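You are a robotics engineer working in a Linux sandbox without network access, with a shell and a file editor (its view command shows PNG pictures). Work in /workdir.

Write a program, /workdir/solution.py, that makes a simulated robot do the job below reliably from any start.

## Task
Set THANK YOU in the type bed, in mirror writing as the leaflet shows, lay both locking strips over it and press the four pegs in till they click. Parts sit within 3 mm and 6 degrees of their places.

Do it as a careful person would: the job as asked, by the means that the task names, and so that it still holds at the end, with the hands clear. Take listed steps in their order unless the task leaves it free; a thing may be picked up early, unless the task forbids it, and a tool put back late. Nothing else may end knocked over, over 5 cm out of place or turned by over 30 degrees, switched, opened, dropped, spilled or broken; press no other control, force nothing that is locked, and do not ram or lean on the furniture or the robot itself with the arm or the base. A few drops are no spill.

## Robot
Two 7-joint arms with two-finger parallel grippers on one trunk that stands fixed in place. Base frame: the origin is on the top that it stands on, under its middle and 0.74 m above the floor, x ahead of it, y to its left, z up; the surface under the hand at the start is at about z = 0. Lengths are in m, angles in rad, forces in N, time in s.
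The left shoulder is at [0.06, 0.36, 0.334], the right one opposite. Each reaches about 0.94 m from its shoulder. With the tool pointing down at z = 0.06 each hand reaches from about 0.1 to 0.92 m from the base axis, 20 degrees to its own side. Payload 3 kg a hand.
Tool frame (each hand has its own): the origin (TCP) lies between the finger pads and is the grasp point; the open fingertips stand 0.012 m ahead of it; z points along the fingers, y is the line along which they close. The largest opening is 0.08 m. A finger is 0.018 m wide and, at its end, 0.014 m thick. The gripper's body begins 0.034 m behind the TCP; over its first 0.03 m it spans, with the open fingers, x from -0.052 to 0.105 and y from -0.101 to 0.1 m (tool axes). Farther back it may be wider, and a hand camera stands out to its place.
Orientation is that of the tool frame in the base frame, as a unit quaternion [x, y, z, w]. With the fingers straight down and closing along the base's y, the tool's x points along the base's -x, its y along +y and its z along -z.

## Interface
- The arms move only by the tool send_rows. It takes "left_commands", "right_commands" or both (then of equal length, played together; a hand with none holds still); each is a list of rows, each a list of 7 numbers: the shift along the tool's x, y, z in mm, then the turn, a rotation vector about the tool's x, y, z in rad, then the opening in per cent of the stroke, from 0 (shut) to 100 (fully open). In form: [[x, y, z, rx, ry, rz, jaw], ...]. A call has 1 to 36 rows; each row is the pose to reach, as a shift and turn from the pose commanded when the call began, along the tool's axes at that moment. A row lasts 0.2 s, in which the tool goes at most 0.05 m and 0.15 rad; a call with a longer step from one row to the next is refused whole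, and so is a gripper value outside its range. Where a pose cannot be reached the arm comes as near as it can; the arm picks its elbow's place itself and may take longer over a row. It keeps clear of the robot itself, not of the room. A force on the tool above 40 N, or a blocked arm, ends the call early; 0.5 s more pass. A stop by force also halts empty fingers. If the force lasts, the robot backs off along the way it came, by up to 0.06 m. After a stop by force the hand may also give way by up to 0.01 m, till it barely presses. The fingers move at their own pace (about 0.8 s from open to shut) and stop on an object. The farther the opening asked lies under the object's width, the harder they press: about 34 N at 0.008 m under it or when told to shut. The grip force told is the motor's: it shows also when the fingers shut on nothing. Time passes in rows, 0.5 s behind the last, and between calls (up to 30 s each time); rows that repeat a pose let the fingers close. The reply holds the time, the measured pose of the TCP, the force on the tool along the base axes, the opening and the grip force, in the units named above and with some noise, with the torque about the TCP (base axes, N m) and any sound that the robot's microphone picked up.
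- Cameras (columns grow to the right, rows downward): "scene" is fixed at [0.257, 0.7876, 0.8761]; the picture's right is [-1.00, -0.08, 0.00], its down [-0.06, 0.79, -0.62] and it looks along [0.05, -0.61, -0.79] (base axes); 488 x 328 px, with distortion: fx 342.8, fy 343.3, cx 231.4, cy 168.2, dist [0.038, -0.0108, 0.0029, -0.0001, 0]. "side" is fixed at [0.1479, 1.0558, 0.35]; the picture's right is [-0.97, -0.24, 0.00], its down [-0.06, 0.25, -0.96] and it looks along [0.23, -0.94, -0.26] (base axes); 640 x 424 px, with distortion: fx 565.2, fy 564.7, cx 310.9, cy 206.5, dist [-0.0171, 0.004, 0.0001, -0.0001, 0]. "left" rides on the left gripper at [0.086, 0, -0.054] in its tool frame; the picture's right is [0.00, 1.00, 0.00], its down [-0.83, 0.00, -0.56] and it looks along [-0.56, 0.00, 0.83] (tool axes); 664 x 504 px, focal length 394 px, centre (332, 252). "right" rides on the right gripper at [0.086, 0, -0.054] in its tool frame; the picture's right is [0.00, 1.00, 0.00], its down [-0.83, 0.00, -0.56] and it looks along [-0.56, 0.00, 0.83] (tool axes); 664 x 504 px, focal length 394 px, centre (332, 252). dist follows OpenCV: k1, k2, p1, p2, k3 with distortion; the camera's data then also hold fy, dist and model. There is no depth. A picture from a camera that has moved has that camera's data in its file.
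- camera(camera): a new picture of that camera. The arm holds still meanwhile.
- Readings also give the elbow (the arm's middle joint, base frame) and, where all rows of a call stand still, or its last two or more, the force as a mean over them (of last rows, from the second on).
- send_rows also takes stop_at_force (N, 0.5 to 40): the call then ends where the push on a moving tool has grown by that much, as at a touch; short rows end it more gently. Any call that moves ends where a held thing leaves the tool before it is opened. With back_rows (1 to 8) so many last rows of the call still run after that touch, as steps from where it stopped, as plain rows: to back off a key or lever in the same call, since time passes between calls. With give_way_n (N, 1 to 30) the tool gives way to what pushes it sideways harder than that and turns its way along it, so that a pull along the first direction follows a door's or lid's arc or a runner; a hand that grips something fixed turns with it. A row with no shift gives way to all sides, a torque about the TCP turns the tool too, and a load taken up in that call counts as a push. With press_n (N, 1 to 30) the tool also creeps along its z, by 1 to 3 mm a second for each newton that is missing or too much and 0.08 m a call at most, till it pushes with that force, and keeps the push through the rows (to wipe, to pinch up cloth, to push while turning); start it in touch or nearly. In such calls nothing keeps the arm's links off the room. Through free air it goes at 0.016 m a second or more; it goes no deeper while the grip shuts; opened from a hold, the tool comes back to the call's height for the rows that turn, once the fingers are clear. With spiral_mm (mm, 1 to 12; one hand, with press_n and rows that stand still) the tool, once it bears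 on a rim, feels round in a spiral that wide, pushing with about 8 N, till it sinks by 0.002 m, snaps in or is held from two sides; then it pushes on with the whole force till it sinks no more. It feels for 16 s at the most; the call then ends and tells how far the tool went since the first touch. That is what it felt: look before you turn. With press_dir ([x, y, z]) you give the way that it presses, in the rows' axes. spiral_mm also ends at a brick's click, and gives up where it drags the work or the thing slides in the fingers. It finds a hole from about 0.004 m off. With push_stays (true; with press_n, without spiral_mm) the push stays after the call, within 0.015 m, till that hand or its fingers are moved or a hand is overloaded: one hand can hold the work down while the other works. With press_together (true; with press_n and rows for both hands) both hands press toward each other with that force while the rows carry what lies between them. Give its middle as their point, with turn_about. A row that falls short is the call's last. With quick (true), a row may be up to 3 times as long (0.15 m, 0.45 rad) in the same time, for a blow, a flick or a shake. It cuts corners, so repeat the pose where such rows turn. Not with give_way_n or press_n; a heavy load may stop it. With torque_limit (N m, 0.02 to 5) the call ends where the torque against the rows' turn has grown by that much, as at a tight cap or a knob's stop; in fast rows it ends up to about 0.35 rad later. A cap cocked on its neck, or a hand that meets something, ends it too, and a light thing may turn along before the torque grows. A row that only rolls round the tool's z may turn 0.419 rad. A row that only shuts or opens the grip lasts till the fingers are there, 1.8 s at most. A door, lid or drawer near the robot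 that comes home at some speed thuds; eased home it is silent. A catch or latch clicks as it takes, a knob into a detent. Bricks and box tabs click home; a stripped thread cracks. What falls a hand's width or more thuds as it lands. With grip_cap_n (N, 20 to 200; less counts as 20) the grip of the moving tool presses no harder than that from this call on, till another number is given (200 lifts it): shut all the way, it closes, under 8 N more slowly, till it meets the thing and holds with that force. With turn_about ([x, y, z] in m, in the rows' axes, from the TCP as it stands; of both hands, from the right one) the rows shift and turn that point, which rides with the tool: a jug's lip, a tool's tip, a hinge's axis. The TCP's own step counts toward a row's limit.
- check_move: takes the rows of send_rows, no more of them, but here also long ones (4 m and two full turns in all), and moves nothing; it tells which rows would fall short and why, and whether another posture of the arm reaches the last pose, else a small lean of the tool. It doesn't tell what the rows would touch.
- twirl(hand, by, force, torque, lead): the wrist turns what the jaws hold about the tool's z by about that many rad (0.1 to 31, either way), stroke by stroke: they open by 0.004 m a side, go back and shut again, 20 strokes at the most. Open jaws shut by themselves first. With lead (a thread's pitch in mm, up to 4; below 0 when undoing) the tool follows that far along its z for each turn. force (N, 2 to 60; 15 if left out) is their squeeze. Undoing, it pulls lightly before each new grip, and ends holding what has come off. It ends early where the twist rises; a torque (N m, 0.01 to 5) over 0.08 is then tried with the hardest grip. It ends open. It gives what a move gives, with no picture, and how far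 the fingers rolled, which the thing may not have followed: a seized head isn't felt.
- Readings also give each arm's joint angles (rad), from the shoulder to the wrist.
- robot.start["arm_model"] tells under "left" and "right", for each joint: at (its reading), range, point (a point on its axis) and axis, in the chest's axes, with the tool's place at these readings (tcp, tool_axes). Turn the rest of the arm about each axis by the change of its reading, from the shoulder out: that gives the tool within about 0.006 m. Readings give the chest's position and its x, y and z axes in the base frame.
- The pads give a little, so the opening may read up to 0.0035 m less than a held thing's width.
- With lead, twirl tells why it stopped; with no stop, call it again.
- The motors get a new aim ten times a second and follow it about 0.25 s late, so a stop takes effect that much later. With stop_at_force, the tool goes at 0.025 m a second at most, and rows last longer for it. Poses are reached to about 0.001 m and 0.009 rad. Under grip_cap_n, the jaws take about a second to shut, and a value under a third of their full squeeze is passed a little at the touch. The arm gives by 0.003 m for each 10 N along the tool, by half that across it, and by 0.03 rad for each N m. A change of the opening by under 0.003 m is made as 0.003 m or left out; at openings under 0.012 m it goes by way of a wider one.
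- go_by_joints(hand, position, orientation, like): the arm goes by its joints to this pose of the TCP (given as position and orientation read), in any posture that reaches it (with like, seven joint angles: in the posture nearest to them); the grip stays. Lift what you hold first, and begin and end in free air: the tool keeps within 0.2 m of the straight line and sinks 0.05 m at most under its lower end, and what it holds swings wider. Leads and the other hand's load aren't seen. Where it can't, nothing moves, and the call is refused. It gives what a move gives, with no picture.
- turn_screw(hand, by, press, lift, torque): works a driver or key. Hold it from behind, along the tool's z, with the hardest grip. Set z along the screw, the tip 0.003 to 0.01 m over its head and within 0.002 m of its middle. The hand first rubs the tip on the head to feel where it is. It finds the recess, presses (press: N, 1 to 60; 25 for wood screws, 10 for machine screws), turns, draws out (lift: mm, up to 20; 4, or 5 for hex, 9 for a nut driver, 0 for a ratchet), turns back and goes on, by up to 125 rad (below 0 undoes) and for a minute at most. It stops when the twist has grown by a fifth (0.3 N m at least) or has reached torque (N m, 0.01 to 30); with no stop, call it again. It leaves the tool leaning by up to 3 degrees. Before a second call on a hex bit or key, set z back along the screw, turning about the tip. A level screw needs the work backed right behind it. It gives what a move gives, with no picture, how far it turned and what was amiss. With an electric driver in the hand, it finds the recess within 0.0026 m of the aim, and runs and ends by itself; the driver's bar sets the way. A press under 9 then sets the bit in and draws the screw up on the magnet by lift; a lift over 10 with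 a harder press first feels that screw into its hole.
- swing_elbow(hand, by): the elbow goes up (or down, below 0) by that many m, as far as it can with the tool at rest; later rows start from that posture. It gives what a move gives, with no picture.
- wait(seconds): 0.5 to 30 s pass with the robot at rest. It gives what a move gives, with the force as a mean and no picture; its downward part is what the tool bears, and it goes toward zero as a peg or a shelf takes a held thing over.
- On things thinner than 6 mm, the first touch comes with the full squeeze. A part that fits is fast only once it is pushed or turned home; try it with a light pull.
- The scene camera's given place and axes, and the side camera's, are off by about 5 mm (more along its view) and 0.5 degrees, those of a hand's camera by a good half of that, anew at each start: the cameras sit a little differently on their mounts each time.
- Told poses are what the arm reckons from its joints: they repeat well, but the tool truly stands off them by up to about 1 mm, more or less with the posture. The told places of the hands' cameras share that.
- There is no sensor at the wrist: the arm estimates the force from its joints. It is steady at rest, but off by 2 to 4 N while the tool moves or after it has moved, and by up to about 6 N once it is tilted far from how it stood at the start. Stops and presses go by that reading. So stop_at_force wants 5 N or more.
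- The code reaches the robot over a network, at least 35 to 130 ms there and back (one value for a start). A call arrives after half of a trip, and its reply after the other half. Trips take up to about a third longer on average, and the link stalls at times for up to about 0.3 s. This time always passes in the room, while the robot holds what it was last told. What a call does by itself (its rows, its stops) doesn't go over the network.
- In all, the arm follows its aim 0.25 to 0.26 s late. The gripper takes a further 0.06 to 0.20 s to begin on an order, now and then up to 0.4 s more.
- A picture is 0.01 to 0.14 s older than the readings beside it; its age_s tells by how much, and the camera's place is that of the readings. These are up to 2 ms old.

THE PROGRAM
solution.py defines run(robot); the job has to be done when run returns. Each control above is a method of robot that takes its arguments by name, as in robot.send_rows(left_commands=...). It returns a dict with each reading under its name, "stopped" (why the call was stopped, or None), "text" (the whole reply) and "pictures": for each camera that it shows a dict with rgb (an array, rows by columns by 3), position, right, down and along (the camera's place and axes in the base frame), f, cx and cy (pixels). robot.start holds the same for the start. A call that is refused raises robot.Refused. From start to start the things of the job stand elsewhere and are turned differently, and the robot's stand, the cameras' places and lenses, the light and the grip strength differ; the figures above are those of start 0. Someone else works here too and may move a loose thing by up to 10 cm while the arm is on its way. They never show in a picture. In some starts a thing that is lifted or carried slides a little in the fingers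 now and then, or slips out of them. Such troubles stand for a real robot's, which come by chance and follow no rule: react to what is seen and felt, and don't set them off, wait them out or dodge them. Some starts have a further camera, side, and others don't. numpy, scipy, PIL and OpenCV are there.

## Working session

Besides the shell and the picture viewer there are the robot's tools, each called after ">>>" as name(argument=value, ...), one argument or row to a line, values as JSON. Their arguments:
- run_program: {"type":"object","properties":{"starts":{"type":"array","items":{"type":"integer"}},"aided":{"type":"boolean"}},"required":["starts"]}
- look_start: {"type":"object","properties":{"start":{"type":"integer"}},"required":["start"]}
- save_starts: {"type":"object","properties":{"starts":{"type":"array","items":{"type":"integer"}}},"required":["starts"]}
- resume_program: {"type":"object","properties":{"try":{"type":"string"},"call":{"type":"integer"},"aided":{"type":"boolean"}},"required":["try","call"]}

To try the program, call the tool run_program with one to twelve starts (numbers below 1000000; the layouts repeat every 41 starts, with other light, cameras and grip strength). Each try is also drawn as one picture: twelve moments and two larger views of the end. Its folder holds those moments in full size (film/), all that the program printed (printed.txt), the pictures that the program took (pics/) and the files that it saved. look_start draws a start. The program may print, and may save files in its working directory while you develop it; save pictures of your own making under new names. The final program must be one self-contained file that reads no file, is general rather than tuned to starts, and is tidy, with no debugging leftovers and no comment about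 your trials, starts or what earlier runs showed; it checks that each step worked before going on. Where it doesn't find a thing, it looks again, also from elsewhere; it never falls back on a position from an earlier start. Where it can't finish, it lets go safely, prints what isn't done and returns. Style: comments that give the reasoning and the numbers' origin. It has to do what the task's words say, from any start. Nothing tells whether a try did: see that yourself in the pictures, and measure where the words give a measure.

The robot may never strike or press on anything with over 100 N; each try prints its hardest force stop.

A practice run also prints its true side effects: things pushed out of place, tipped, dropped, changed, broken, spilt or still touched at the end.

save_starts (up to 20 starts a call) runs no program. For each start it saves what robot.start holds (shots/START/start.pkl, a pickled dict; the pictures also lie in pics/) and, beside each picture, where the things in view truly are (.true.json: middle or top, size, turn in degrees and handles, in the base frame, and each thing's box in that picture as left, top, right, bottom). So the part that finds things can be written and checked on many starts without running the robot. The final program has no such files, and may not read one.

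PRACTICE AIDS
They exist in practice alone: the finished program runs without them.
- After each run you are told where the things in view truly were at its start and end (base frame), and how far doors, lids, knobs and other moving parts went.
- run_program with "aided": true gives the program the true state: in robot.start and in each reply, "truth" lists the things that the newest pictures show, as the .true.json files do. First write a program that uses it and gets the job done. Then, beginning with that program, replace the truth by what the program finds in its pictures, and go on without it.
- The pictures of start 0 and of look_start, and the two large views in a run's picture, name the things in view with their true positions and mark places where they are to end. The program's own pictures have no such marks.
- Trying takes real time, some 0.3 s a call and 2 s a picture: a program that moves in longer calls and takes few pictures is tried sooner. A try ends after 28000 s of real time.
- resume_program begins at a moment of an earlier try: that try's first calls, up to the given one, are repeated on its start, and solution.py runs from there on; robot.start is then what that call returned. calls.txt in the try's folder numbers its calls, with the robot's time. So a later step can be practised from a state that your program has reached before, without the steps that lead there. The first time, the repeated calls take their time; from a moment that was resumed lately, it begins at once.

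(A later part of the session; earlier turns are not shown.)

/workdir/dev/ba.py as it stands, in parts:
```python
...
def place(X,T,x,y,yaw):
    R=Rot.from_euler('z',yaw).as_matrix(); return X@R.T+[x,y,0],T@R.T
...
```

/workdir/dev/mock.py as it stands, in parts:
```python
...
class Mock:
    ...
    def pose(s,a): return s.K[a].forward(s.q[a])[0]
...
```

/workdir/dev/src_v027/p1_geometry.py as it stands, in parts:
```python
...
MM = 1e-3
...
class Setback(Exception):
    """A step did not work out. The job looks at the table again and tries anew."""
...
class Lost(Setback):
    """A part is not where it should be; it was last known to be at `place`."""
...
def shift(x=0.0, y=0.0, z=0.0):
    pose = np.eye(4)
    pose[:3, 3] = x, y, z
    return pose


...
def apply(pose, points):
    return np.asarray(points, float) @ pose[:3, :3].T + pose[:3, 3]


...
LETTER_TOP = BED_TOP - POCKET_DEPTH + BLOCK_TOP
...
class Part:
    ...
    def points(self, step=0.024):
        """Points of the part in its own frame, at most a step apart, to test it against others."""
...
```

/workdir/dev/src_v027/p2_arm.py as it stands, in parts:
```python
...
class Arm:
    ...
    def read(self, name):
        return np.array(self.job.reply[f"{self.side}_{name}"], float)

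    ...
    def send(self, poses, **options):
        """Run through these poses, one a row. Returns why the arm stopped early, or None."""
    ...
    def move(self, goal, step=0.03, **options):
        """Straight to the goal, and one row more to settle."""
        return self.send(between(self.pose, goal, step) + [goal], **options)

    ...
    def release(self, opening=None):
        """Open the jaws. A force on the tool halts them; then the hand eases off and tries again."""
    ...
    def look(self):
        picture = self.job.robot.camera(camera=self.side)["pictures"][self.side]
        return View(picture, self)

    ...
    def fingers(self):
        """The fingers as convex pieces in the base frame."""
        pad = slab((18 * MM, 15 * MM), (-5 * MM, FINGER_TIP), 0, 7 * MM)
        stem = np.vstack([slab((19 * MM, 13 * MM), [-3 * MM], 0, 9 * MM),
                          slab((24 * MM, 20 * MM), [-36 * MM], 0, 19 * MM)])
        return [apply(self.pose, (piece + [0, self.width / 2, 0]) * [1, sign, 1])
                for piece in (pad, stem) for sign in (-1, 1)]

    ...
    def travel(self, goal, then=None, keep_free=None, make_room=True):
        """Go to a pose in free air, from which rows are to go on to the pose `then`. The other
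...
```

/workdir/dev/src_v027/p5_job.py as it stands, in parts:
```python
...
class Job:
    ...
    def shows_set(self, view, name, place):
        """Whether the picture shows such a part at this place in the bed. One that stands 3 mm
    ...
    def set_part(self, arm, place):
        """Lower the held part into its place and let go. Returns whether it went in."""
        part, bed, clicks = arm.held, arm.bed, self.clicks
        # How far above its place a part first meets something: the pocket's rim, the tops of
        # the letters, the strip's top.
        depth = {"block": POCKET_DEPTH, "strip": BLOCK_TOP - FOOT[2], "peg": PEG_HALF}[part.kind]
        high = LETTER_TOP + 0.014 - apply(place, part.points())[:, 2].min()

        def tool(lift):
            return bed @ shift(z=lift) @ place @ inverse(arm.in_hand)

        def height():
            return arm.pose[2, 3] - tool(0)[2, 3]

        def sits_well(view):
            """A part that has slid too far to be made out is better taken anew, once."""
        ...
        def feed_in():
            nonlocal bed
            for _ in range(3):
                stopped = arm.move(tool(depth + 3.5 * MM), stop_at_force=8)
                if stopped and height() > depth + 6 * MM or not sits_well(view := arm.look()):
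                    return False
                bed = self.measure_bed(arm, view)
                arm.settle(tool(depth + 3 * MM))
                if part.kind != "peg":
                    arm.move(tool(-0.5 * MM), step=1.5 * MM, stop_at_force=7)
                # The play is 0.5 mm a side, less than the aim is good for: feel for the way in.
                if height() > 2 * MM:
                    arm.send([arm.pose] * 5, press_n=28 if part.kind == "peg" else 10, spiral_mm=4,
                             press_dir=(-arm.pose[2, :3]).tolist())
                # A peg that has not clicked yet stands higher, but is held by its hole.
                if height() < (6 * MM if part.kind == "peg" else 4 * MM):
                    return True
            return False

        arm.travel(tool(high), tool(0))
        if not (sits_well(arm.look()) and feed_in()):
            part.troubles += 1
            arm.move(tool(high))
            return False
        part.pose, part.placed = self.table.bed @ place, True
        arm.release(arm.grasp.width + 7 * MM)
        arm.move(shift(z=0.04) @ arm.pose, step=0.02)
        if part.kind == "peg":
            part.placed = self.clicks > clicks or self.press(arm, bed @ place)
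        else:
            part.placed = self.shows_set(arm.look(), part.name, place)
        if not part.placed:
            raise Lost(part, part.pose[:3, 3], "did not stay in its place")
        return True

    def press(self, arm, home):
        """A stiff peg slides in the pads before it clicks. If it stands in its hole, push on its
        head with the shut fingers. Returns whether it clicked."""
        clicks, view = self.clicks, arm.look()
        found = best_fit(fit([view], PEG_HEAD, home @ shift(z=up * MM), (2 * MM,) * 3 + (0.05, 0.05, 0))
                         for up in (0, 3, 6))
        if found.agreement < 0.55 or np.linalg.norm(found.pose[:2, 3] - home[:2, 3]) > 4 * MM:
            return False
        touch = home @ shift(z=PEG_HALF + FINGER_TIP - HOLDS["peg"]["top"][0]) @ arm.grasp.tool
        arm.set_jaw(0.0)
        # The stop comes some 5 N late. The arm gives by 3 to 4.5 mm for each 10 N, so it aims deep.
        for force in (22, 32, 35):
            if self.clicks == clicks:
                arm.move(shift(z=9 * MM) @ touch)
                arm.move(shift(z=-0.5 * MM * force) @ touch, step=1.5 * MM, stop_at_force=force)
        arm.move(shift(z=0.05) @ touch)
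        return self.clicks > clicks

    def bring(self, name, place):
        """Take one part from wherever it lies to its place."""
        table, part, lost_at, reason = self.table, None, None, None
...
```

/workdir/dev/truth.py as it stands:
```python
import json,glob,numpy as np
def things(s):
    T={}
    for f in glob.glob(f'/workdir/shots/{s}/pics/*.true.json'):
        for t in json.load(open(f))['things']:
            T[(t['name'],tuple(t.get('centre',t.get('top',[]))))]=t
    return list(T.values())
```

>>> run_program(
  starts=[10,39],
  aided=true,
)

```text
start 10: the program ran to its end; ended at 2241 s after 1361 calls; force stops 0; side effects: none; picture: runs/027_start10/film.png
truly, at the start (base frame, m): letter t block middle [0.147, 0.163, 0.019], turned 133.0 degrees; letter h block middle [0.164, 0.028, 0.019], turned -15.0 degrees; letter a block middle [0.405, 0.236, 0.019], turned -23.0 degrees; letter n block middle [0.14, -0.169, 0.019], turned -79.0 degrees; letter k block middle [0.328, 0.319, 0.019], turned 179.0 degrees; long locking strip middle [0.301, 0.519, 0.004], turned -5.0 degrees; letter y block middle [0.302, -0.029, 0.019], turned 105.0 degrees; letter o block middle [0.156, 0.083, 0.019], turned 160.0 degrees; letter u block middle [0.428, 0.028, 0.019], turned 71.0 degrees; short locking strip middle [0.419, 0.17, 0.004], turned -2.0 degrees; locking peg middle [0.358, -0.204, 0.009], turned 25.0 degrees; locking peg middle [0.337, -0.086, 0.009], turned -166.0 degrees; locking peg middle [0.447, 0.079, 0.009], turned 20.0 degrees; locking peg middle [0.089, 0.013, 0.009], turned 43.0 degrees; leaflet middle [0.614, 0.15, 0.133], turned -90.0 degrees; letter e block middle [0.235, 0.46, 0.019], turned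 -75.0 degrees
truly, at the end (base frame, m): letter t block middle [0.289, 0.09, 0.031], turned -90.0 degrees; letter h block middle [0.289, 0.12, 0.031], turned -90.0 degrees; letter a block middle [0.289, 0.15, 0.031], turned -90.0 degrees; letter n block middle [0.289, 0.18, 0.031], turned -90.0 degrees; letter k block middle [0.289, 0.21, 0.031], turned -90.0 degrees; long locking strip middle [0.289, 0.15, 0.03], turned -90.0 degrees; letter y block middle [0.231, 0.12, 0.031], turned -90.0 degrees; letter o block middle [0.231, 0.15, 0.031], turned 90.0 degrees; letter u block middle [0.231, 0.18, 0.031], turned -90.0 degrees; short locking strip middle [0.231, 0.15, 0.03], turned 90.0 degrees; locking peg middle [0.231, 0.09, 0.034], turned 91.0 degrees; locking peg middle [0.289, 0.24, 0.034], turned 104.0 degrees; locking peg middle [0.231, 0.21, 0.034], turned -94.0 degrees; locking peg middle [0.289, 0.06, 0.034], turned -106.0 degrees; letter e block middle [0.235, 0.46, 0.019], turned -75.0 degrees
Done: THANK YOU is set, both strips lie over it and all four pegs clicked.

start 39: the program ran to its end; ended at 1479 s after 988 calls; force stops 0; side effects: none; picture: runs/027_start39/film.png
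truly, at the start (base frame, m): letter t block middle [0.527, 0.254, 0.019], turned 12.0 degrees; letter h block middle [0.353, -0.197, 0.019], turned -152.0 degrees; letter a block middle [0.201, 0.205, 0.019], turned 160.0 degrees; letter n block middle [0.527, 0.2, 0.019], turned 133.0 degrees; letter k block middle [0.132, 0.245, 0.019], turned 118.0 degrees; long locking strip middle [0.461, 0.512, 0.004], turned 68.0 degrees; letter y block middle [0.094, 0.133, 0.019], turned 119.0 degrees; letter o block middle [0.182, 0.306, 0.019], turned 158.0 degrees; letter u block middle [0.51, 0.117, 0.019], turned -167.0 degrees; short locking strip middle [0.43, 0.277, 0.004], turned 120.0 degrees; locking peg middle [0.366, -0.12, 0.009], turned -117.0 degrees; locking peg middle [0.31, -0.106, 0.009], turned 48.0 degrees; locking peg middle [0.159, -0.066, 0.009], turned 112.0 degrees; locking peg middle [0.405, 0.113, 0.009], turned -160.0 degrees; leaflet middle [0.664, 0.2, 0.133], turned -90.0 degrees; letter e block middle [0.285, 0.51, 0.019], turned -75.0 degrees
truly, at the end (base frame, m): letter t block middle [0.339, 0.14, 0.031], turned -90.0 degrees; letter h block middle [0.339, 0.17, 0.031], turned -90.0 degrees; letter a block middle [0.339, 0.2, 0.031], turned -90.0 degrees; letter n block middle [0.339, 0.23, 0.031], turned -90.0 degrees; letter k block middle [0.339, 0.26, 0.031], turned -90.0 degrees; long locking strip middle [0.34, 0.2, 0.03], turned -90.0 degrees; letter y block middle [0.281, 0.17, 0.031], turned -90.0 degrees; letter o block middle [0.281, 0.2, 0.031], turned -90.0 degrees; letter u block middle [0.281, 0.23, 0.031], turned -90.0 degrees; short locking strip middle [0.28, 0.2, 0.03], turned 90.0 degrees; locking peg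 middle [0.339, 0.11, 0.034], turned -15.0 degrees; locking peg middle [0.339, 0.291, 0.035], turned 105.0 degrees; locking peg middle [0.281, 0.14, 0.034], turned -165.0 degrees; locking peg middle [0.281, 0.26, 0.035], turned 105.0 degrees; letter e block middle [0.285, 0.51, 0.019], turned -75.0 degrees
solution.py:2246: UserWarning: Gimbal lock detected. Setting third angle to zero since it is not possible to uniquely determine all angles.
  def L(*a): print('  ' * _depth[0] + ' '.join(map(_fmt, a)), file=_log)
Done: THANK YOU is set, both strips lie over it and all four pegs clicked.
```

```bash
cd /workdir; python dev/sum.py 027
```

```text
== 027_start10 ['1358', '2240.6'] Done: THANK YOU is set, both strips lie over it and all four pegs clicked.
 SURVEY#21Rooo |T#69 r~ r@ |H#116 l@ |A#145 l SEARCH#163 EXAMINE#169 rup~
   [Lost block A may have rolled over] SEARCH#201 EXAMINE#215 cpu8 rloo l~ r@ |N#300 l~ r |K#353 r |Y#379 r SEARCH#397 EXAMINE#416 cpu9 lsk~
   [Lost block Y may have rolled over] SEARCH#454 EXAMINE#458 cpu9 lloo r~ r |O#534 r |U#560 r SEARCH#578 EXAMINE#587 cpu9 rlo l~ r@ INSPECT#663 |long#668 l |short#695 r SEARCH#716 EXAMINE#721 cpu9 r~ r INSPECT#777 |peg#782 lloo r@ PRESS#822 False
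   [Lost a peg did not stay in its place] SEARCH#831 EXAMINE#840..x3 r@ PRESS#919 'snap' |peg#926 rsk~ rloo lo 'snap' |peg#991 lup~ llooo r SEARCH#1044 EXAMINE#1049 rsk~o lloo r@ PRESS#1124 False
   [Lost a peg did not stay in its place] SEARCH#1133 EXAMINE#1138..x9 r 'snap' |peg#1310 lloo r 'snap' INSPECT#1354
== 027_start39 ['986', '1478.8'] solution.py:2246: UserWarning: Gimbal lock detected. Setting third angle to zero since it is not possible to uniquely determine all angles.
  def L(*a): print('  ' * _depth[0] + ' '.join(map(_fmt, a)), file=_log)
Done: THANK YOU is set, both strips lie over it and all four pegs clicked.
 SURVEY#20o |T#54 l |H#79o r@ |A#107 r@ |N#133 l~ l SEARCH#174 EXAMINE#178o rloo l~ l |K#256 r~ r |Y#307 r~ r SEARCH#345 EXAMINE#351 cpu8 lloo r~ r |O#425 l~ r |U#479 r@ INSPECT#506 |long#512 loR SEARCH#534 EXAMINE#536 cpu10 r |short#573 lo INSPECT#601 |peg#603 lloo r SEARCH#635 EXAMINE#639R lsk~ lloo r 'snap' |peg#723 rloo lo SEARCH#754o EXAMINE#756 lsk~ lloo r 'snap' |peg#827 lloo r 'snap' |peg#870 lloo r SEARCH#906 EXAMINE#911 lsk~ lloo r 'snap' INSPECT#981
```

```bash
cd /workdir; awk '/^#782 bring/,/^#926 bring/' runs/027_start10/log.txt | cut -c1-230 | grep -v "^ *fit (view.*) any moved" | head -120
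```

```text
#782 bring  peg <[-90.  29.  34.] [-0.  0.  0.]>
  #782 pick  peg<[336.5 -86.7   9. ] [14.3  0.  90. ]> <[-90.  29.  34.] [-0.  0.  0.]>
    #782 picking 
      -> (left, Grasp(lower w8 <[ -5.   0. -11.] [-0.  0. 90.]>)) 0.1s
    #786 measure  view135 peg<[336.5 -86.7   9. ] [14.3  0.  90. ]>
    #789 t1237.3 send_rows left {'stop_at_force': 10} [326.7 -88.4  15.9] F [-2.8  0.5  0.3] w19.0  
    #792 grip left peg<[337.1 -85.9   9. ] [14.7  0.  90. ]> Grasp(lower w8 <[ -5.   0. -11.] [-0.  0. 90.]>) <[-12.   -0.1   4.5] [ -0.3  -0.3 -90. ]>
      -> True 
    -> left 
  #794 hand_over  left <[-90.  29.  34.] [-0.  0.  0.]>
    #794 meeting  left
      -> (<[420.   0. 110.] [-90.   0. 135.]>, Grasp(top w18 <[ 0.   0.  14.5] [ 180.    0. -180.]>)) 0.0s
    ODD joints 0.18 None
    #798 t1255.1 go_by_joints right {} [419.7 -67.6 171.8] F [-1.4 -0.4  0.4] w44.8  
    #802 t1258.7 send_rows right {'stop_at_force': 10} [419.2 -47.6 147.2] F [-1.  -0.4  1.2] w32.8  
    #804 t1261.0 send_rows right {'stop_at_force': 10} [419.7 -23.3 125.3] F [-2.5 -0.2  1. ] w32.8  
    #804 grip right peg<[337.1 -85.9   9. ] [14.7  0.  90. ]> Grasp(top w18 <[ 0.   0.  14.5] [ 180.    0. -180.]>) <[ 0.   0.3 14.3] [ 179.9   -0.2 -179.7]>
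      -> True 
    -> right 
  #807 set_part  right <[-90.  29.  34.] [-0.  0.  0.]>
    #807 park left array
       best best Fit(<[287.  241.5  74.7] [-89.9   0.1   0.3]> 0.94 132)
       in hand view138 ok off grasp [-1.1  1.2  1.2  0.3 -0.5  0. ]
    #815 t1279.5 send_rows right {'stop_at_force': 8} [289.1 239.1  65.4] F [-0.7  0.9 -1.2] w16.6  
       best best Fit(<[288.1 239.7  49.3] [-89.9   0.2  -0.2]> 0.94 132)
       in hand view139 ok off grasp [-0.7  1.   1.6  0.3 -0.3  0. ]
    fit (view139) dark moved [0. 0. 0.] [0. 0. 0.] 0.00 0
    #820 t1290.3 send_rows right {'press_n': 28, 'spiral_mm': 4} [289.1 243.   49.6] F [-0.5 -2.2  0.6] w16.4 {'first touch': [-0.0005, 0.0033, -0.0086]} it sank and bears again, or is held from two sides; the comm
    #822 press  right <[288.2 239.9  34. ] [-89.8   0.    0. ]>
         best press Fit(<[288.4 241.2  38.4] [-89.9  -0.7  -6.9]> 0.97 120)
      #826 t1298.4 send_rows right {'stop_at_force': 22} [288.5 240.9  63.3] F [-3.1 -0.2 -1.2] w0.0  the force on the tool changed by as much as was asked; the c
      #828 t1303.0 send_rows right {'stop_at_force': 32} [289.3 242.7  63.3] F [-1.7 -3.2  1.5] w0.0  the force on the tool changed by as much as was asked; the c
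      #830 t1307.8 send_rows right {'stop_at_force': 35} [289.4 243.   62.7] F [-1.6 -0.4  0.5] w0.0  the force on the tool changed by as much as was asked; the c
      -> False 
    !! Lost a peg did not stay in its place
  #831 search  peg [0.3 0.2 0. ]
    #831 park right array
    #840 examine  peg view143 [ 21.4 135.8]
      search_pose (143, 144, 145, 146, 147) peg [ 21.4 135.8] Fit(<[245.7 459.   21.1] [-162.   -13.  -176.8]> 0.23 276) 3.7s
    #851 examine  peg view143 [618.6 360.3]
      #854 park right array
      #861 park right array
      #864 park left array
      search_pose (143, 149, 150, 151, 152) peg [618.6 360.3] Fit(<[230.5 -94.1   9.8] [-167.   -49.   -58.6]> 0.19 330) 3.4s
    #868 examine  peg view143 [370.7 236.2]
      #873 park left array
      #877 park left array
        #878 REFUSED go_by_joints it found no way there; nothing moved
        #882 REFUSED go_by_joints it found no way there; nothing moved
      search_pose (143, 154, 155, 156, 157) peg [370.7 236.2] Fit(<[288.5 241.1  37.3] [-2.9 -7.   5. ]> 0.64 293) 4.1s
      -> <[288.5 241.1  37.3] [-2.9 -7.   5. ]> 
    -> peg<[288.5 241.1  37.3] [-2.9 -7.   5. ]> 
  #893 pick  peg<[288.5 241.1  37.3] [-2.9 -7.   5. ]> <[-90.  29.  34.] [-0.  0.  0.]>
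    #893 picking 
      -> (right, Grasp(top w18 <[ 0.   0.  14.5] [  70.    0. -180.]>)) 0.4s
    #893 park left array
    #900 measure  view159 peg<[288.5 241.1  37.3] [-2.9 -7.   5. ]>
    #903 t1457.5 send_rows right {'stop_at_force': 10} [290.  242.4  52. ] F [-0.1 -2.  -0.4] w29.0  
    #906 grip right peg<[288.5 241.1  37.3] [-2.9 -7.   5. ]> Grasp(top w18 <[ 0.   0.  14.5] [  70.    0. -180.]>) <[-0.5 -0.  15.2] [ 70.2  -0.1 179.8]>
      -> True 
    -> right 
  #908 set_part  right <[-90.  29.  34.] [110.   0.   0.]>
       best best Fit(<[287.2 239.5  75.7] [20.5  6.2 -3.1]> 0.84 130)
       in hand view160 ok off grasp [ 1.4  0.8  1.   0.5 -7.   0. ]
    #912 t1467.0 send_rows right {'stop_at_force': 8} [288.7 240.8  65.5] F [-0.9 -1.8  0.1] w16.6  
       best best Fit(<[287.7 239.1  50.6] [20.2 -0.3  0.1]> 0.86 130)
       in hand view161 ok off grasp [ 1.5  1.   0.6  0.9 -6.7  0. ]
    fit (view161) dark moved [0. 0. 0.] [0. 0. 0.] 0.00 0
    #917 t1477.7 send_rows right {'press_n': 28, 'spiral_mm': 4} [289.3 241.2  51.4] F [-1.1 -3.1  0.6] w16.4 {'first touch': [0.0002, 0.0001, -0.0061]} it sank and bears again, or is held from two sides; the comm
    #919 press  right <[288.2 239.9  34. ] [20.2  0.  -0. ]>
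         best press Fit(<[288.1 239.6  38.6] [20.2  0.2  0.3]> 0.89 120)
      #923 t1485.8 send_rows right {'stop_at_force': 22} [288.7 240.5  62.3] F [ 0.2 -2.9  0. ] w0.0  the force on the tool changed by as much as was asked; the c
      #925 t1490.8 send_rows right {'stop_at_force': 32} [288.2 239.7  58.8] F [-1.4 -1.5  0.8] w0.0 {'heard': 'snap'} the force on the tool changed by as much as was asked; the c
      -> True 
    -> True 
#926 bring  peg <[90. 29. 34.] [-0.  0.  0.]>
```

```bash
cd /workdir; for d in runs/02[0-7]_*; do echo "== $d"; grep -E "press_n': 28|best press|stop_at_force': (22|32|35)" $d/log.txt | sed -E "s/send_rows //; s/\{'press_n': 28, 'spiral_mm': 4\}/SP/; s/the force on.*//; s/^ *//" | cut -c1-175; done 2>/dev/null | head -150
```

```text
== runs/020_start0
#438 t626.6 right SP [289.  238.1  46.6] F [-2.2 -0.5  1.6] w16.6 {'first touch': [-0.0001, 0.0001, -0.0083], 'heard': 'snap'} it sank and bears again, or is held from two sid
#501 t727.3 left SP [288.8  59.4  46. ] F [-0.7 -3.   1.3] w16.6 {'first touch': [-0.0001, -0.0001, -0.0108], 'heard': 'snap'} it sank and bears again, or is held from two sid
#543 t802.4 right SP [231.5 211.8  47. ] F [-2.2  0.1  2.7] w16.6 {'first touch': [0.0005, 0.0019, -0.0102], 'heard': 'snap'} it sank and bears again, or is held from two side
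#624 t917.6 right SP [230.9  89.9  46.4] F [-1.   1.   2.7] w16.6 {'first touch': [0.0, -0.0003, -0.0089], 'heard': 'snap'} it sank and bears again, or is held from two sides;
== runs/020_start1
#490 t755.5 right SP [339.4 289.   46.9] F [0.6 2.6 0.7] w16.5 {'first touch': [-0.0003, 0.0006, -0.0124], 'heard': 'snap'} it sank and bears again, or is held from two sides;
#553 t867.3 right SP [339.  109.3  47.1] F [ 0.2  0.  -0.2] w16.5 {'first touch': [-0.0001, 0.0001, -0.0107], 'heard': 'snap'} it sank and bears again, or is held from two sid
#617 t991.5 right SP [280.8 259.4  47.4] F [ 1.7  0.3 -0.5] w16.5 {'first touch': [-0.0002, 0.0001, -0.009], 'heard': 'snap'} it sank and bears again, or is held from two side
#694 t1122.9 left SP [280.8 138.5  46.3] F [-0.3  0.8  1. ] w16.5 {'first touch': [-0.0002, -0.0006, -0.0091], 'heard': 'snap'} it sank and bears again, or is held from two si
== runs/020_start19
#610 t854.6 right SP [373.2 175.9  45.8] F [-1.3  2.6 -0.4] w16.6 {'first touch': [0.0009, 0.001, -0.0107], 'heard': 'snap'} it sank and bears again, or is held from two sides
#679 t947.2 right SP [246.4  48.8  50.4] F [-0.6  3.   0.9] w16.4 {'first touch': [-0.0005, 0.0003, -0.0108], 'heard': 'snap'} it sank and bears again, or is held from two sid
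#1070 t1682.1 right SP [227.7 112.4  46.1] F [-2.3  1.   0.3] w16.6 {'first touch': [0.0002, -0.0002, -0.0109], 'heard': 'snap'} it sank and bears again, or is held from two s
== runs/020_start38
#550 t807.8 right SP [339.1  40.1  46.2] F [-1.2 -0.2  0.3] w16.5 {'first touch': [-0.0004, 0.0003, -0.0104], 'heard': 'snap'} it sank and bears again, or is held from two sid
#585 t862.9 left SP [ 338.8 -141.3   46.5] F [0.4 0.1 1. ] w16.7 {'first touch': [0.0004, 0.0, -0.008], 'heard': 'snap'} it sank and bears again, or is held from two sides; th
#625 t931.5 left SP [280.8   9.9  46.6] F [ 0.2 -0.9 -0.5] w16.5 {'first touch': [-0.0004, -0.0006, -0.0117], 'heard': 'snap'} it sank and bears again, or is held from two sid
#867 t1279.6 left SP [ 280.9 -110.5   46.3] F [0.7 0.1 0.5] w16.5 {'first touch': [0.0001, -0.0004, -0.0105], 'heard': 'snap'} it sank and bears again, or is held from two sid
== runs/021_start0
== runs/022_start19
#467 t688.2 left SP [374.3 177.7  46.5] F [0.  2.4 1.4] w16.6 {'first touch': [0.0001, 0.0004, -0.0076], 'heard': 'snap'} it sank and bears again, or is held from two sides; t
#528 t769.8 right SP [246.4  49.1  45.7] F [0.2 2.6 1.5] w16.6 {'first touch': [0.0004, 0.0002, -0.0098], 'heard': 'snap'} it sank and bears again, or is held from two sides; 
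#590 t856.3 right SP [313.8 199.2  48.1] F [-0.1  3.   1. ] w16.6 {'first touch': [-0.0004, 0.0004, -0.0092]} it sank and bears again, or is held from two sides; the comm
#726 t1101.7 right SP [314.1 191.8  62.9] F [-2.2  3.   5.2] w17.4 {'first touch': [0.0037, -0.0041, -0.0018]} 
#731 t1120.4 right SP [313.6 200.   47.5] F [0.7 2.1 0.7] w17.4 {'first touch': [0.0026, 0.0037, -0.016]} it sank and bears again, or is held from two sides; the comm
#794 t1220.7 right SP [226.6 111.2  46.1] F [-1.6  1.5 -1.7] w16.6 {'first touch': [0.0004, -0.0003, -0.0097]} it sank and bears again, or is held from two sides; the comm
== runs/023_start0
== runs/024_start22
#454 t662.6 right SP [338.9 289.7  47.7] F [-0.9 -0.4 -0.8] w16.6 {'first touch': [-0.0002, -0.0002, -0.0073], 'heard': 'snap'} it sank and bears again, or is held from two si
#498 t731.8 right SP [339.1 109.3  51.2] F [-2.1 -1.8  0.5] w15.8 {'first touch': [-0.0002, -0.0006, -0.0089], 'heard': 'snap'} it sank and bears again, or is held from two si
#540 t797.0 right SP [281.  259.3  46.3] F [ 1.1 -1.8 -0.7] w16.6 {'first touch': [0.0, -0.0005, -0.0121], 'heard': 'snap'} it sank and bears again, or is held from two sides;
#606 t897.5 left SP [280.9 138.8  46.4] F [ 1.2 -0.8  2.8] w16.6 {'first touch': [-0.0003, 0.0005, -0.0109], 'heard': 'snap'} it sank and bears again, or is held from two side
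== runs/024_start24
#388 t516.0 right SP [289.1 190.8  46.1] F [-0.9 -0.9  0.7] w16.4 {'first touch': [-0.0003, 0.0008, -0.0124], 'heard': 'snap'} it sank and bears again, or is held from two sid
#430 t581.8 right SP [288.6   9.7  46.3] F [-0.1  0.1  0.8] w16.4 {'first touch': [-0.0004, -0.0004, -0.0092], 'heard': 'snap'} it sank and bears again, or is held from two si
#470 t642.6 right SP [231.  160.2  46.4] F [-0.4 -2.2  1.6] w16.4 {'first touch': [-0.0002, -0.0002, -0.0101], 'heard': 'snap'} it sank and bears again, or is held from two si
#531 t729.9 right SP [231.1  40.   46. ] F [-1.2 -1.1  2.3] w16.4 {'first touch': [0.0001, -0.0002, -0.0109], 'heard': 'snap'} it sank and bears again, or is held from two sid
== runs/024_start29
#428 t600.1 left SP [338.9 190.8  47.9] F [ 0.7  0.7 -1.9] w16.8 {'first touch': [0.0, 0.0006, -0.0084], 'heard': 'snap'} it sank and bears again, or is held from two sides; t
#469 t653.5 left SP [339.   11.3  48.1] F [-0.2  0.   0.4] w16.8 {'first touch': [0.0, 0.0, -0.0096], 'heard': 'snap'} it sank and bears again, or is held from two sides; the 
#507 t707.5 right SP [280.2 159.3  50.6] F [-1.1 -2.4  1.5] w16.0 {'first touch': [-0.0003, -0.0003, -0.0085], 'heard': 'snap'} it sank and bears again, or is held from two si
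#547 t764.2 left SP [281.   41.1  47.9] F [ 0.2 -1.3 -3.2] w16.8 {'first touch': [-0.0002, 0.0002, -0.0104], 'heard': 'snap'} it sank and bears again, or is held from two side
== runs/024_start7
#532 t795.4 right SP [339.1 192.7  52.6] F [1.7 2.6 4.1] w16.7 {'first touch': [0.0, 0.0026, -0.0057]} 
best press Fit(<[338.5 191.5  38.7] [-90.   -0.5 -10.5]> 0.97 120)
#538 t804.1 right {'stop_at_force': 22} [338.7 190.7  63.9] F [ 0.7 -0.8  0.9] w0.0  
#540 t808.7 right {'stop_at_force': 32} [339.2 190.8  63.1] F [-0.2 -1.   1.5] w0.0  
#542 t813.7 right {'stop_at_force': 35} [338.3 189.3  58.9] F [-0.3  0.1  0.7] w0.0 {'heard': 'snap'} 
#666 t1006.2 right SP [280.7 159.5  46.2] F [ 1.  -1.   0.6] w16.5 {'first touch': [0.0001, 0.0003, -0.0096], 'heard': 'snap'} it sank and bears again, or is held from two sid
#970 t1505.7 right SP [338.8  10.   46.5] F [0.4 0.5 0.3] w16.5 {'first touch': [-0.0001, -0.0008, -0.0112], 'heard': 'snap'} it sank and bears again, or is held from two side
== runs/025_start7
== runs/026_start10
== runs/026_start39
#1967 t3429.1 right SP [339.2 290.1  46.7] F [ 0.3  0.  -1. ] w16.7 {'first touch': [0.0, 0.0003, -0.0112], 'heard': 'snap'} it sank and bears again, or is held from two sides
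#2080 t3600.9 left SP [339.  110.4  47.9] F [-0.5 -2.9  0.8] w16.5 {'first touch': [-0.0003, -0.0003, -0.0092]} it sank and bears again, or is held from two sides; the comm
best press Fit(<[338.7 108.8  36.6] [-59.9  -0.2  -0.4]> 0.92 120)
#2086 t3609.4 left {'stop_at_force': 22} [339.8 108.   58.5] F [ 0.9 -1.6  1. ] w0.0 {'heard': 'snap'} 
#2125 t3672.7 right SP [280.8 260.9  46.5] F [ 0.6 -1.4  0.9] w16.5 {'first touch': [-0.0001, 0.0006, -0.0118], 'heard': 'snap'} it sank and bears again, or is held from two s
#2258 t3887.5 right SP [281.2 140.   46.5] F [ 0. -1.  1.] w16.5 {'first touch': [-0.0002, -0.0001, -0.0108], 'heard': 'snap'} it sank and bears again, or is held from two sid
== runs/027_start10
#820 t1290.3 right SP [289.1 243.   49.6] F [-0.5 -2.2  0.6] w16.4 {'first touch': [-0.0005, 0.0033, -0.0086]} it sank and bears again, or is held from two sides; the comm
best press Fit(<[288.4 241.2  38.4] [-89.9  -0.7  -6.9]> 0.97 120)
#826 t1298.4 right {'stop_at_force': 22} [288.5 240.9  63.3] F [-3.1 -0.2 -1.2] w0.0  
#828 t1303.0 right {'stop_at_force': 32} [289.3 242.7  63.3] F [-1.7 -3.2  1.5] w0.0  
#830 t1307.8 right {'stop_at_force': 35} [289.4 243.   62.7] F [-1.6 -0.4  0.5] w0.0  
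#917 t1477.7 right SP [289.3 241.2  51.4] F [-1.1 -3.1  0.6] w16.4 {'first touch': [0.0002, 0.0001, -0.0061]} it sank and bears again, or is held from two sides; the comm
best press Fit(<[288.1 239.6  38.6] [20.2  0.2  0.3]> 0.89 120)
#923 t1485.8 right {'stop_at_force': 22} [288.7 240.5  62.3] F [ 0.2 -2.9  0. ] w0.0  
#925 t1490.8 right {'stop_at_force': 32} [288.2 239.7  58.8] F [-1.4 -1.5  0.8] w0.0 {'heard': 'snap'} 
#989 t1580.0 left SP [288.7  59.4  47.8] F [-1.1  1.5  1.1] w16.4 {'first touch': [-0.0001, -0.0002, -0.01], 'heard': 'snap'} it sank and bears again, or is held from two side
#1122 t1799.8 right SP [231.5 212.3  51.9] F [-6.4  6.3  8.1] w16.4 {'first touch': [0.0003, 0.0019, -0.0059]} 
best press Fit(<[230.6 211.3  39. ] [-169.7    6.9   -2.3]> 0.96 120)
#1128 t1808.2 right {'stop_at_force': 22} [231.2 210.1  63.7] F [-1.4 -2.6  1.5] w0.0  
#1130 t1812.7 right {'stop_at_force': 32} [230.4 212.5  63.3] F [-0.6 -3.6  0.4] w0.0  
#1132 t1817.4 right {'stop_at_force': 35} [231.2 212.9  62.8] F [-1.7 -0.5  1.1] w0.0  
#1308 t2158.6 right SP [231.2 210.5  46.3] F [-2.2 -2.5  0.9] w16.6 {'first touch': [-0.0001, 0.0002, -0.0105], 'heard': 'snap'} it sank and bears again, or is held from two s
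#1352 t2224.8 right SP [231.   89.6  48. ] F [ 0.3 -0.7  0.4] w16.6 {'first touch': [-0.0004, -0.0003, -0.0094], 'heard': 'snap'} it sank and bears again, or is held from two 
== runs/027_start39
#721 t1053.6 right SP [339.2 292.1  46.9] F [-0.5  0.3  1.4] w16.5 {'first touch': [-0.0003, 0.0019, -0.0112], 'heard': 'snap'} it sank and bears again, or is held from two si
#825 t1211.4 right SP [338.9 111.1  46.3] F [ 0.3 -0.7  0.7] w16.5 {'first touch': [0.0002, -0.0004, -0.0108], 'heard': 'snap'} it sank and bears again, or is held from two si
#868 t1289.7 right SP [281.1 261.3  46.5] F [0.6 0.4 2.1] w16.5 {'first touch': [-0.0001, 0.0013, -0.0104], 'heard': 'snap'} it sank and bears again, or is held from two sides
#979 t1464.3 right SP [281.2 140.9  46.6] F [ 0.1 -0.7  1.3] w16.5 {'first touch': [-0.0001, -0.0011, -0.0108], 'heard': 'snap'} it sank and bears again, or is held from two s
```

```bash
cd /workdir; grep -n -A14 "^ *#794 t1220" runs/022_start19/log.txt | cut -c1-220; grep -n -B2 -A8 "^ *#590 t856" runs/022_start19/log.txt | cut -c1-220; tail -5 runs/022_start19/printed.txt; grep -h "heard" runs/*/log.txt | grep -v "press_n\|stop_at_force': [23]" | cut -c1-200 | head -20
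```

```text
570:    #794 t1220.7 send_rows right {'press_n': 28, 'spiral_mm': 4} [226.6 111.2  46.1] F [-1.6  1.5 -1.7] w16.6 {'first touch': [0.0004, -0.0003, -0.0097]} it sank and bears again, or is held from two sides; the comm
571-    #796 press  right <[227.6 111.4  48.1] [  44.7   -0.  -180. ]>
572-      #798 t1228.5 send_rows right {'stop_at_force': 25} [228.2 111.1  59.6] F [1.9 3.2 3.5] w0.0  
573-      #799 t1231.2 send_rows right {'stop_at_force': 25} [227.8 111.6  57.7] F [-0.7  2.1  1.1] w0.0 {'heard': 'snap'} the force on the tool changed by as much as was asked; the c
574-      -> True 
575-    -> True 
576-#801 inspect  [4 steps]
577-  #801 park right array
578-  #805 shows_set  view132 peg <[-90.  29.  34.] [-0.  0.  0.]>
579-    fit (view132) dark moved [0. 0. 0.] [0. 0. 0.] 0.00 0
580-    -> True 
581-  #805 shows_set  view132 peg <[90. 29. 34.] [-0.  0.  0.]>
582-    fit (view132) dark moved [0. 0. 0.] [0. 0. 0.] 0.00 0
583-    -> True 
584-  #805 shows_set  view132 peg <[-60. -29.  34.] [-0.  0.  0.]>
445-       in hand off grasp [  2.4  -0.6   1.9  -0.1 -31.3  -0. ]
446-    fit (view89) dark moved [0. 0. 0.] [0. 0. 0.] 0.00 0
447:    #590 t856.3 send_rows right {'press_n': 28, 'spiral_mm': 4} [313.8 199.2  48.1] F [-0.1  3.   1. ] w16.6 {'first touch': [-0.0004, 0.0004, -0.0092]} it sank and bears again, or is held from two sides; the comm
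448-    #592 press  right <[312.8 195.8  48. ] [  44.7   -0.  -180. ]>
449-      #594 t865.1 send_rows right {'stop_at_force': 25} [313.3 196.4  62.6] F [-0.3  0.9  8.7] w0.0  
450-      #595 t867.5 send_rows right {'stop_at_force': 25} [314.  199.5  62.9] F [-2.4  1.1 -0.1] w0.0  the force on the tool changed by as much as was asked; the c
451-      #597 t873.0 send_rows right {'stop_at_force': 38} [314.5 198.6  62.7] F [-1.8 -2.9 27.8] w0.0  
452-      #598 t874.1 send_rows right {'stop_at_force': 38} [314.6 199.1  62.8] F [-0.9  2.4 -0.2] w4.2  the force on the tool passed its limit at 50 N (the readings
453-      -> False 
454-    !! Lost a peg did not stay in its place
455-  #600 search  peg [0.3 0.2 0. ]
Done: THANK YOU is set, both strips lie over it and all four pegs clicked.
```

```bash
cd /workdir; python - <<'E'
p='src/p5_job.py'; s=open(p).read()
old=s[s.index('                if part.kind != "peg":\n                    arm.move(tool(-0.5'):s.index('            return False\n\n        arm.travel(tool(high)')]
new='''                arm.move(tool(seat - 1.5 * MM), step=1.5 * MM, stop_at_force=7)
                # The play is 0.5 mm a side, less than the aim is good for: on a rim, feel for the
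                # way in. A peg that is in its hole needs a straight push; feeling round tilts it.
                down = (-arm.pose[2, :3]).tolist()
                if height() > seat + 2 * MM:
                    arm.send([arm.pose] * 5, press_n=push, press_dir=down, spiral_mm=4)
                elif part.kind == "peg":
                    arm.send([arm.pose] * 7, press_n=push, press_dir=down)
                if height() < seat + 3 * MM:
                    return True
'''
s=s.replace(old,new)
s=s.replace('''        high = LETTER_TOP + 0.014 - apply(place, part.points())[:, 2].min()
''','''        # A peg bears on its socket 4.5 mm above its place. The pads hold it up to about 28 N.
        seat, push = (4.5 * MM, 28) if part.kind == "peg" else (MM, 10)
        high = LETTER_TOP + 0.014 - apply(place, part.points())[:, 2].min()
''')
s=s.replace('''        part.pose, part.placed = self.table.bed @ place, True
        arm.release(arm.grasp.width + 7 * MM)
        arm.move(shift(z=0.04) @ arm.pose, step=0.02)
        if part.kind == "peg":
            part.placed = self.clicks > clicks or self.press(arm, bed @ place)
        else:
            part.placed = self.shows_set(arm.look(), part.name, place)
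        if not part.placed:
            raise Lost(part, part.pose[:3, 3], "did not stay in its place")
        return True
''','''        part.pose = self.table.bed @ place
        arm.release(arm.grasp.width + 7 * MM)
        arm.move(shift(z=0.04) @ arm.pose, step=0.02)
        if part.kind != "peg" and not self.shows_set(arm.look(), part.name, place):
            raise Lost(part, part.pose[:3, 3], "did not stay in its place")
        if part.kind == "peg" and self.clicks == clicks:
            self.press(arm, part, bed @ place)
        part.placed = True
        return True
''')
s=s.replace('''    def press(self, arm, home):
        """A stiff peg slides in the pads before it clicks. If it stands in its hole, push on its
        head with the shut fingers. Returns whether it clicked."""
''','''    def press(self, arm, peg, home):
        """A stiff peg slides in the pads before it clicks. If it stands in its hole, push on its
        head with the shut fingers. One that jams is left standing, to be taken and set anew."""
''')
s=s.replace('''> 4 * MM:
            return False
        touch =''','''> 4 * MM:
            raise Lost(peg, home[:3, 3], "did not stay in its hole")
        touch =''')
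s=s.replace('''        arm.move(shift(z=0.05) @ touch)
        return self.clicks > clicks
''','''        arm.move(shift(z=0.05) @ touch)
        if self.clicks == clicks:
            peg.pose = found.pose
            raise Setback("a peg did not click")
''')
open(p,'w').write(s)
E
sed -n '/def set_part/,/def bring/p' src/p5_job.py; cat dev/mock.py | head -80
```

```text
    def set_part(self, arm, place):
        """Lower the held part into its place and let go. Returns whether it went in."""
        part, bed, clicks = arm.held, arm.bed, self.clicks
        # How far above its place a part first meets something: the pocket's rim, the tops of
        # the letters, the strip's top.
        depth = {"block": POCKET_DEPTH, "strip": BLOCK_TOP - FOOT[2], "peg": PEG_HALF}[part.kind]
        # A peg bears on its socket 4.5 mm above its place. The pads hold it up to about 28 N.
        seat, push = (4.5 * MM, 28) if part.kind == "peg" else (MM, 10)
        high = LETTER_TOP + 0.014 - apply(place, part.points())[:, 2].min()

        def tool(lift):
            return bed @ shift(z=lift) @ place @ inverse(arm.in_hand)

        def height():
            return arm.pose[2, 3] - tool(0)[2, 3]

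        def sits_well(view):
            """A part that has slid too far to be made out is better taken anew, once."""
            return self.measure_held(arm, view) or part.troubles > 0

        def feed_in():
            nonlocal bed
            for _ in range(3):
                stopped = arm.move(tool(depth + 3.5 * MM), stop_at_force=8)
                if stopped and height() > depth + 6 * MM or not sits_well(view := arm.look()):
                    return False
                bed = self.measure_bed(arm, view)
                arm.settle(tool(depth + 3 * MM))
                arm.move(tool(seat - 1.5 * MM), step=1.5 * MM, stop_at_force=7)
                # The play is 0.5 mm a side, less than the aim is good for: on a rim, feel for the
                # way in. A peg that is in its hole needs a straight push; feeling round tilts it.
                down = (-arm.pose[2, :3]).tolist()
                if height() > seat + 2 * MM:
                    arm.send([arm.pose] * 5, press_n=push, press_dir=down, spiral_mm=4)
                elif part.kind == "peg":
                    arm.send([arm.pose] * 7, press_n=push, press_dir=down)
                if height() < seat + 3 * MM:
                    return True
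            return False

        arm.travel(tool(high), tool(0))
        if not (sits_well(arm.look()) and feed_in()):
            part.troubles += 1
            arm.move(tool(high))
            return False
        part.pose = self.table.bed @ place
        arm.release(arm.grasp.width + 7 * MM)
        arm.move(shift(z=0.04) @ arm.pose, step=0.02)
        if part.kind != "peg" and not self.shows_set(arm.look(), part.name, place):
            raise Lost(part, part.pose[:3, 3], "did not stay in its place")
        if part.kind == "peg" and self.clicks == clicks:
            self.press(arm, part, bed @ place)
        part.placed = True
        return True

    def press(self, arm, peg, home):
        """A stiff peg slides in the pads before it clicks. If it stands in its hole, push on its
        head with the shut fingers. One that jams is left standing, to be taken and set anew."""
        clicks, view = self.clicks, arm.look()
        found = best_fit(fit([view], PEG_HEAD, home @ shift(z=up * MM), (2 * MM,) * 3 + (0.05, 0.05, 0))
                         for up in (0, 3, 6))
        if found.agreement < 0.55 or np.linalg.norm(found.pose[:2, 3] - home[:2, 3]) > 4 * MM:
            raise Lost(peg, home[:3, 3], "did not stay in its hole")
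        touch = home @ shift(z=PEG_HALF + FINGER_TIP - HOLDS["peg"]["top"][0]) @ arm.grasp.tool
        arm.set_jaw(0.0)
        # The stop comes some 5 N late. The arm gives by 3 to 4.5 mm for each 10 N, so it aims deep.
        for force in (22, 32, 35):
            if self.clicks == clicks:
                arm.move(shift(z=9 * MM) @ touch)
                arm.move(shift(z=-0.5 * MM * force) @ touch, step=1.5 * MM, stop_at_force=force)
        arm.move(shift(z=0.05) @ touch)
        if self.clicks == clicks:
            peg.pose = found.pose
            raise Setback("a peg did not click")

    def bring(self, name, place):
# mock.py <flip> <trouble rate> [layouts] : kinematic robot with fake vision
exec(open('dev/lib.py').read()); exec(open('dev/truth.py').read())
import os, traceback
B=load('dev/beds.pkl'); B[0]=(flat(0.26,0.15,-np.pi/2),B[0][1])
W=None; VERB=int(os.environ.get('V',0))
class Thing(Part):
    holder=None; rel=None
class Mock:
    class Refused(Exception): pass
    def __init__(s,k,flip,rate):
        s.start=dict(R0(k).start); s.rate=rate; s.rnd=np.random.default_rng(k*7+flip)
        chest=shift(*s.start['chest position']); chest[:3,:3]=np.array(s.start['chest axes']).T
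        s.K={a:Kinematics(s.start['arm_model'][a],chest) for a in SIDES}
        s.F={a:Kinematics(s.start['arm_model'][a],chest) for a in SIDES}
        for a in SIDES: s.F[a].low,s.F[a].high=np.array(s.start['arm_model'][a]['range']).T
        s.q={a:np.array(s.start[a+'_joint angles']) for a in SIDES}; s.w={a:0.08 for a in SIDES}; s.ask={a:0.08 for a in SIDES}
        s.T=Table(stand_solids([s.K[a].shoulder for a in SIDES])); s.T.bed,s.T.leaflet=B[k]; s.t=0; s.n={}; s.notes=[]; s.worst={}; s.rack=None
        for t in things(k):
            n=short(t['name']); x,y,_=t.get('centre',t.get('top')); yaw=t['yaw']*DEG
            if 'rack' in t['name']: s.T.rack=flat(x,y,yaw); continue
            if n in SHAPES: s.T.parts.append(Thing(n,flat(x,y,yaw+flip*np.pi,0.009)@turn('y',np.pi/2) if n=='peg' else flat(x,y,yaw)))
        s.missing=[n for n,c in [(n,1) for n in list('THANKYOU')+['long','short']]+[('peg',4)] for _ in range(c-sum(p.name==n for p in s.T.parts))]
        for n in s.missing:
            p=Thing(n,None); s.drop(p,apply(s.T.bed,(0.2,0,0)),0.3); s.T.parts.append(p)
    def drop(s,p,at,r):
        for _ in range(500):
            xy=at[:2]+s.rnd.uniform(-r,r,2); yaw=s.rnd.uniform(0,6.3); r*=1.005
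            pose=flat(*xy,yaw,0.009)@turn('y',np.pi/2) if p.name=='peg' else flat(*xy,yaw)
            if Obstacles(s.T.solids(without=[p])).distances(apply(pose,p.points())).min()>0.008: p.pose=pose; return
    def pose(s,a): return s.K[a].forward(s.q[a])[0]
    def reply(s,stopped=None,**more):
        r=dict(stopped=stopped,time_s=s.t,**more)
        for a in SIDES:
            P=s.pose(a); r[a+'_position']=P[:3,3]; r[a+'_orientation']=Rotation.from_matrix(P[:3,:3]).as_quat(); r[a+'_joint angles']=s.q[a].copy(); r[a+'_grip_width']=s.w[a]
        return r
    def sph(s,a): return s.K[a].spheres(s.q[a],hand_spheres(s.w[a]))
    def watch(s,a,how):
        P=s.pose(a); held=[p for p in s.T.parts if p.holder and a in p.holder]
        for p in held: p.pose=P@p.holder[a]
        S=s.sph(a); o=SIDES[a=='left']
        def rec(k,g):
            if g<s.worst.get(k,(9,))[0]: s.worst[k]=(g,s.t,a)
        ob=Obstacles(s.T.solids(without=[p for p in s.T.parts if p.holder])+[solid(np.eye(4),(4,4,0),-1.)])
        rec(how+' arm',ob.gap(S[4:13])); 
        if how=='J':
            rec('J hand',ob.gap(S[13:])); rec('J other',sphere_gap(S,s.sph(o)))
            for p in held: rec('J load',ob.distances(apply(p.pose,p.points())).min())
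    def count(s,n): s.n[n]=s.n.get(n,0)+1
    def go_by_joints(s,hand,position,orientation,like):
        s.count('J'); q=np.array(like); dq=abs(q-s.q[hand]).max(); a,b=s.pose(hand)[:3,3],np.array(position)
        dev=low=0
        for s.q[hand] in s.K[hand].line(s.q[hand],q,0.04)[1:]:
            s.watch(hand,'J'); p=s.pose(hand)[:3,3]; u=np.clip((p-a)@(b-a)/max((b-a)@(b-a),1e-9),0,1)
            dev=max(dev,np.linalg.norm(p-a-u*(b-a))); low=max(low,min(a[2],b[2])-p[2])
        if dev>0.2 or low>0.05: s.notes.append(f'dev{dev:.2f}/low{low:.2f}')
        s.t+=0.7+max(dq/0.75,np.linalg.norm(b-a)/0.3); s.trouble(hand)
        return s.reply()
    def trouble(s,hand):
        if s.rnd.random()<s.rate:
            held=[p for p in s.T.parts if p.holder and hand in p.holder]
            if held and len(held[0].holder)==1:
                p=held[0]; p.holder=None; s.w[hand]=0.0; s.drop(p,p.pose[:3,3],0.05); s.notes.append('SLIP '+p.name)
            elif not held and s.rnd.random()<0.5:
                loose=[p for p in s.T.parts if not p.placed and not p.holder and p.name not in 'EL']
                tgt=getattr(s,'target',None); loose=[p for p in loose if tgt is not None and np.linalg.norm(p.pose[:3,3]-tgt.pose[:3,3])<0.01] or loose
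                if loose: p=loose[s.rnd.integers(len(loose))]; s.drop(p,p.pose[:3,3],0.07); s.notes.append('MOVE '+p.name)
    def rowposes(s,k):
        a='left' if 'left_commands' in k else 'right'; R=np.array(k[a+'_commands']); P=s.pose(a)
        return a,[P@from_twist(np.r_[r[:3]*MM,r[3:6]]) for r in R],R[:,6]*0.0008
    def check_move(s,**k):
        s.count('C'); a,poses,_=s.rowposes(k); q=s.q[a]
        for P in poses:
            q=s.F[a].trace(q,P)
            if q is None: return {a+' hand would fall short':1}
        return {}
    def send_rows(s,stop_at_force=None,press_n=None,spiral_mm=None,press_dir=None,**k):
        s.count('R'); a,poses,jaws=s.rowposes(k); last=s.pose(a); more={}
        assert 1<=len(poses)<=36
        for P in poses:
            d,an=apart(last,P)
```

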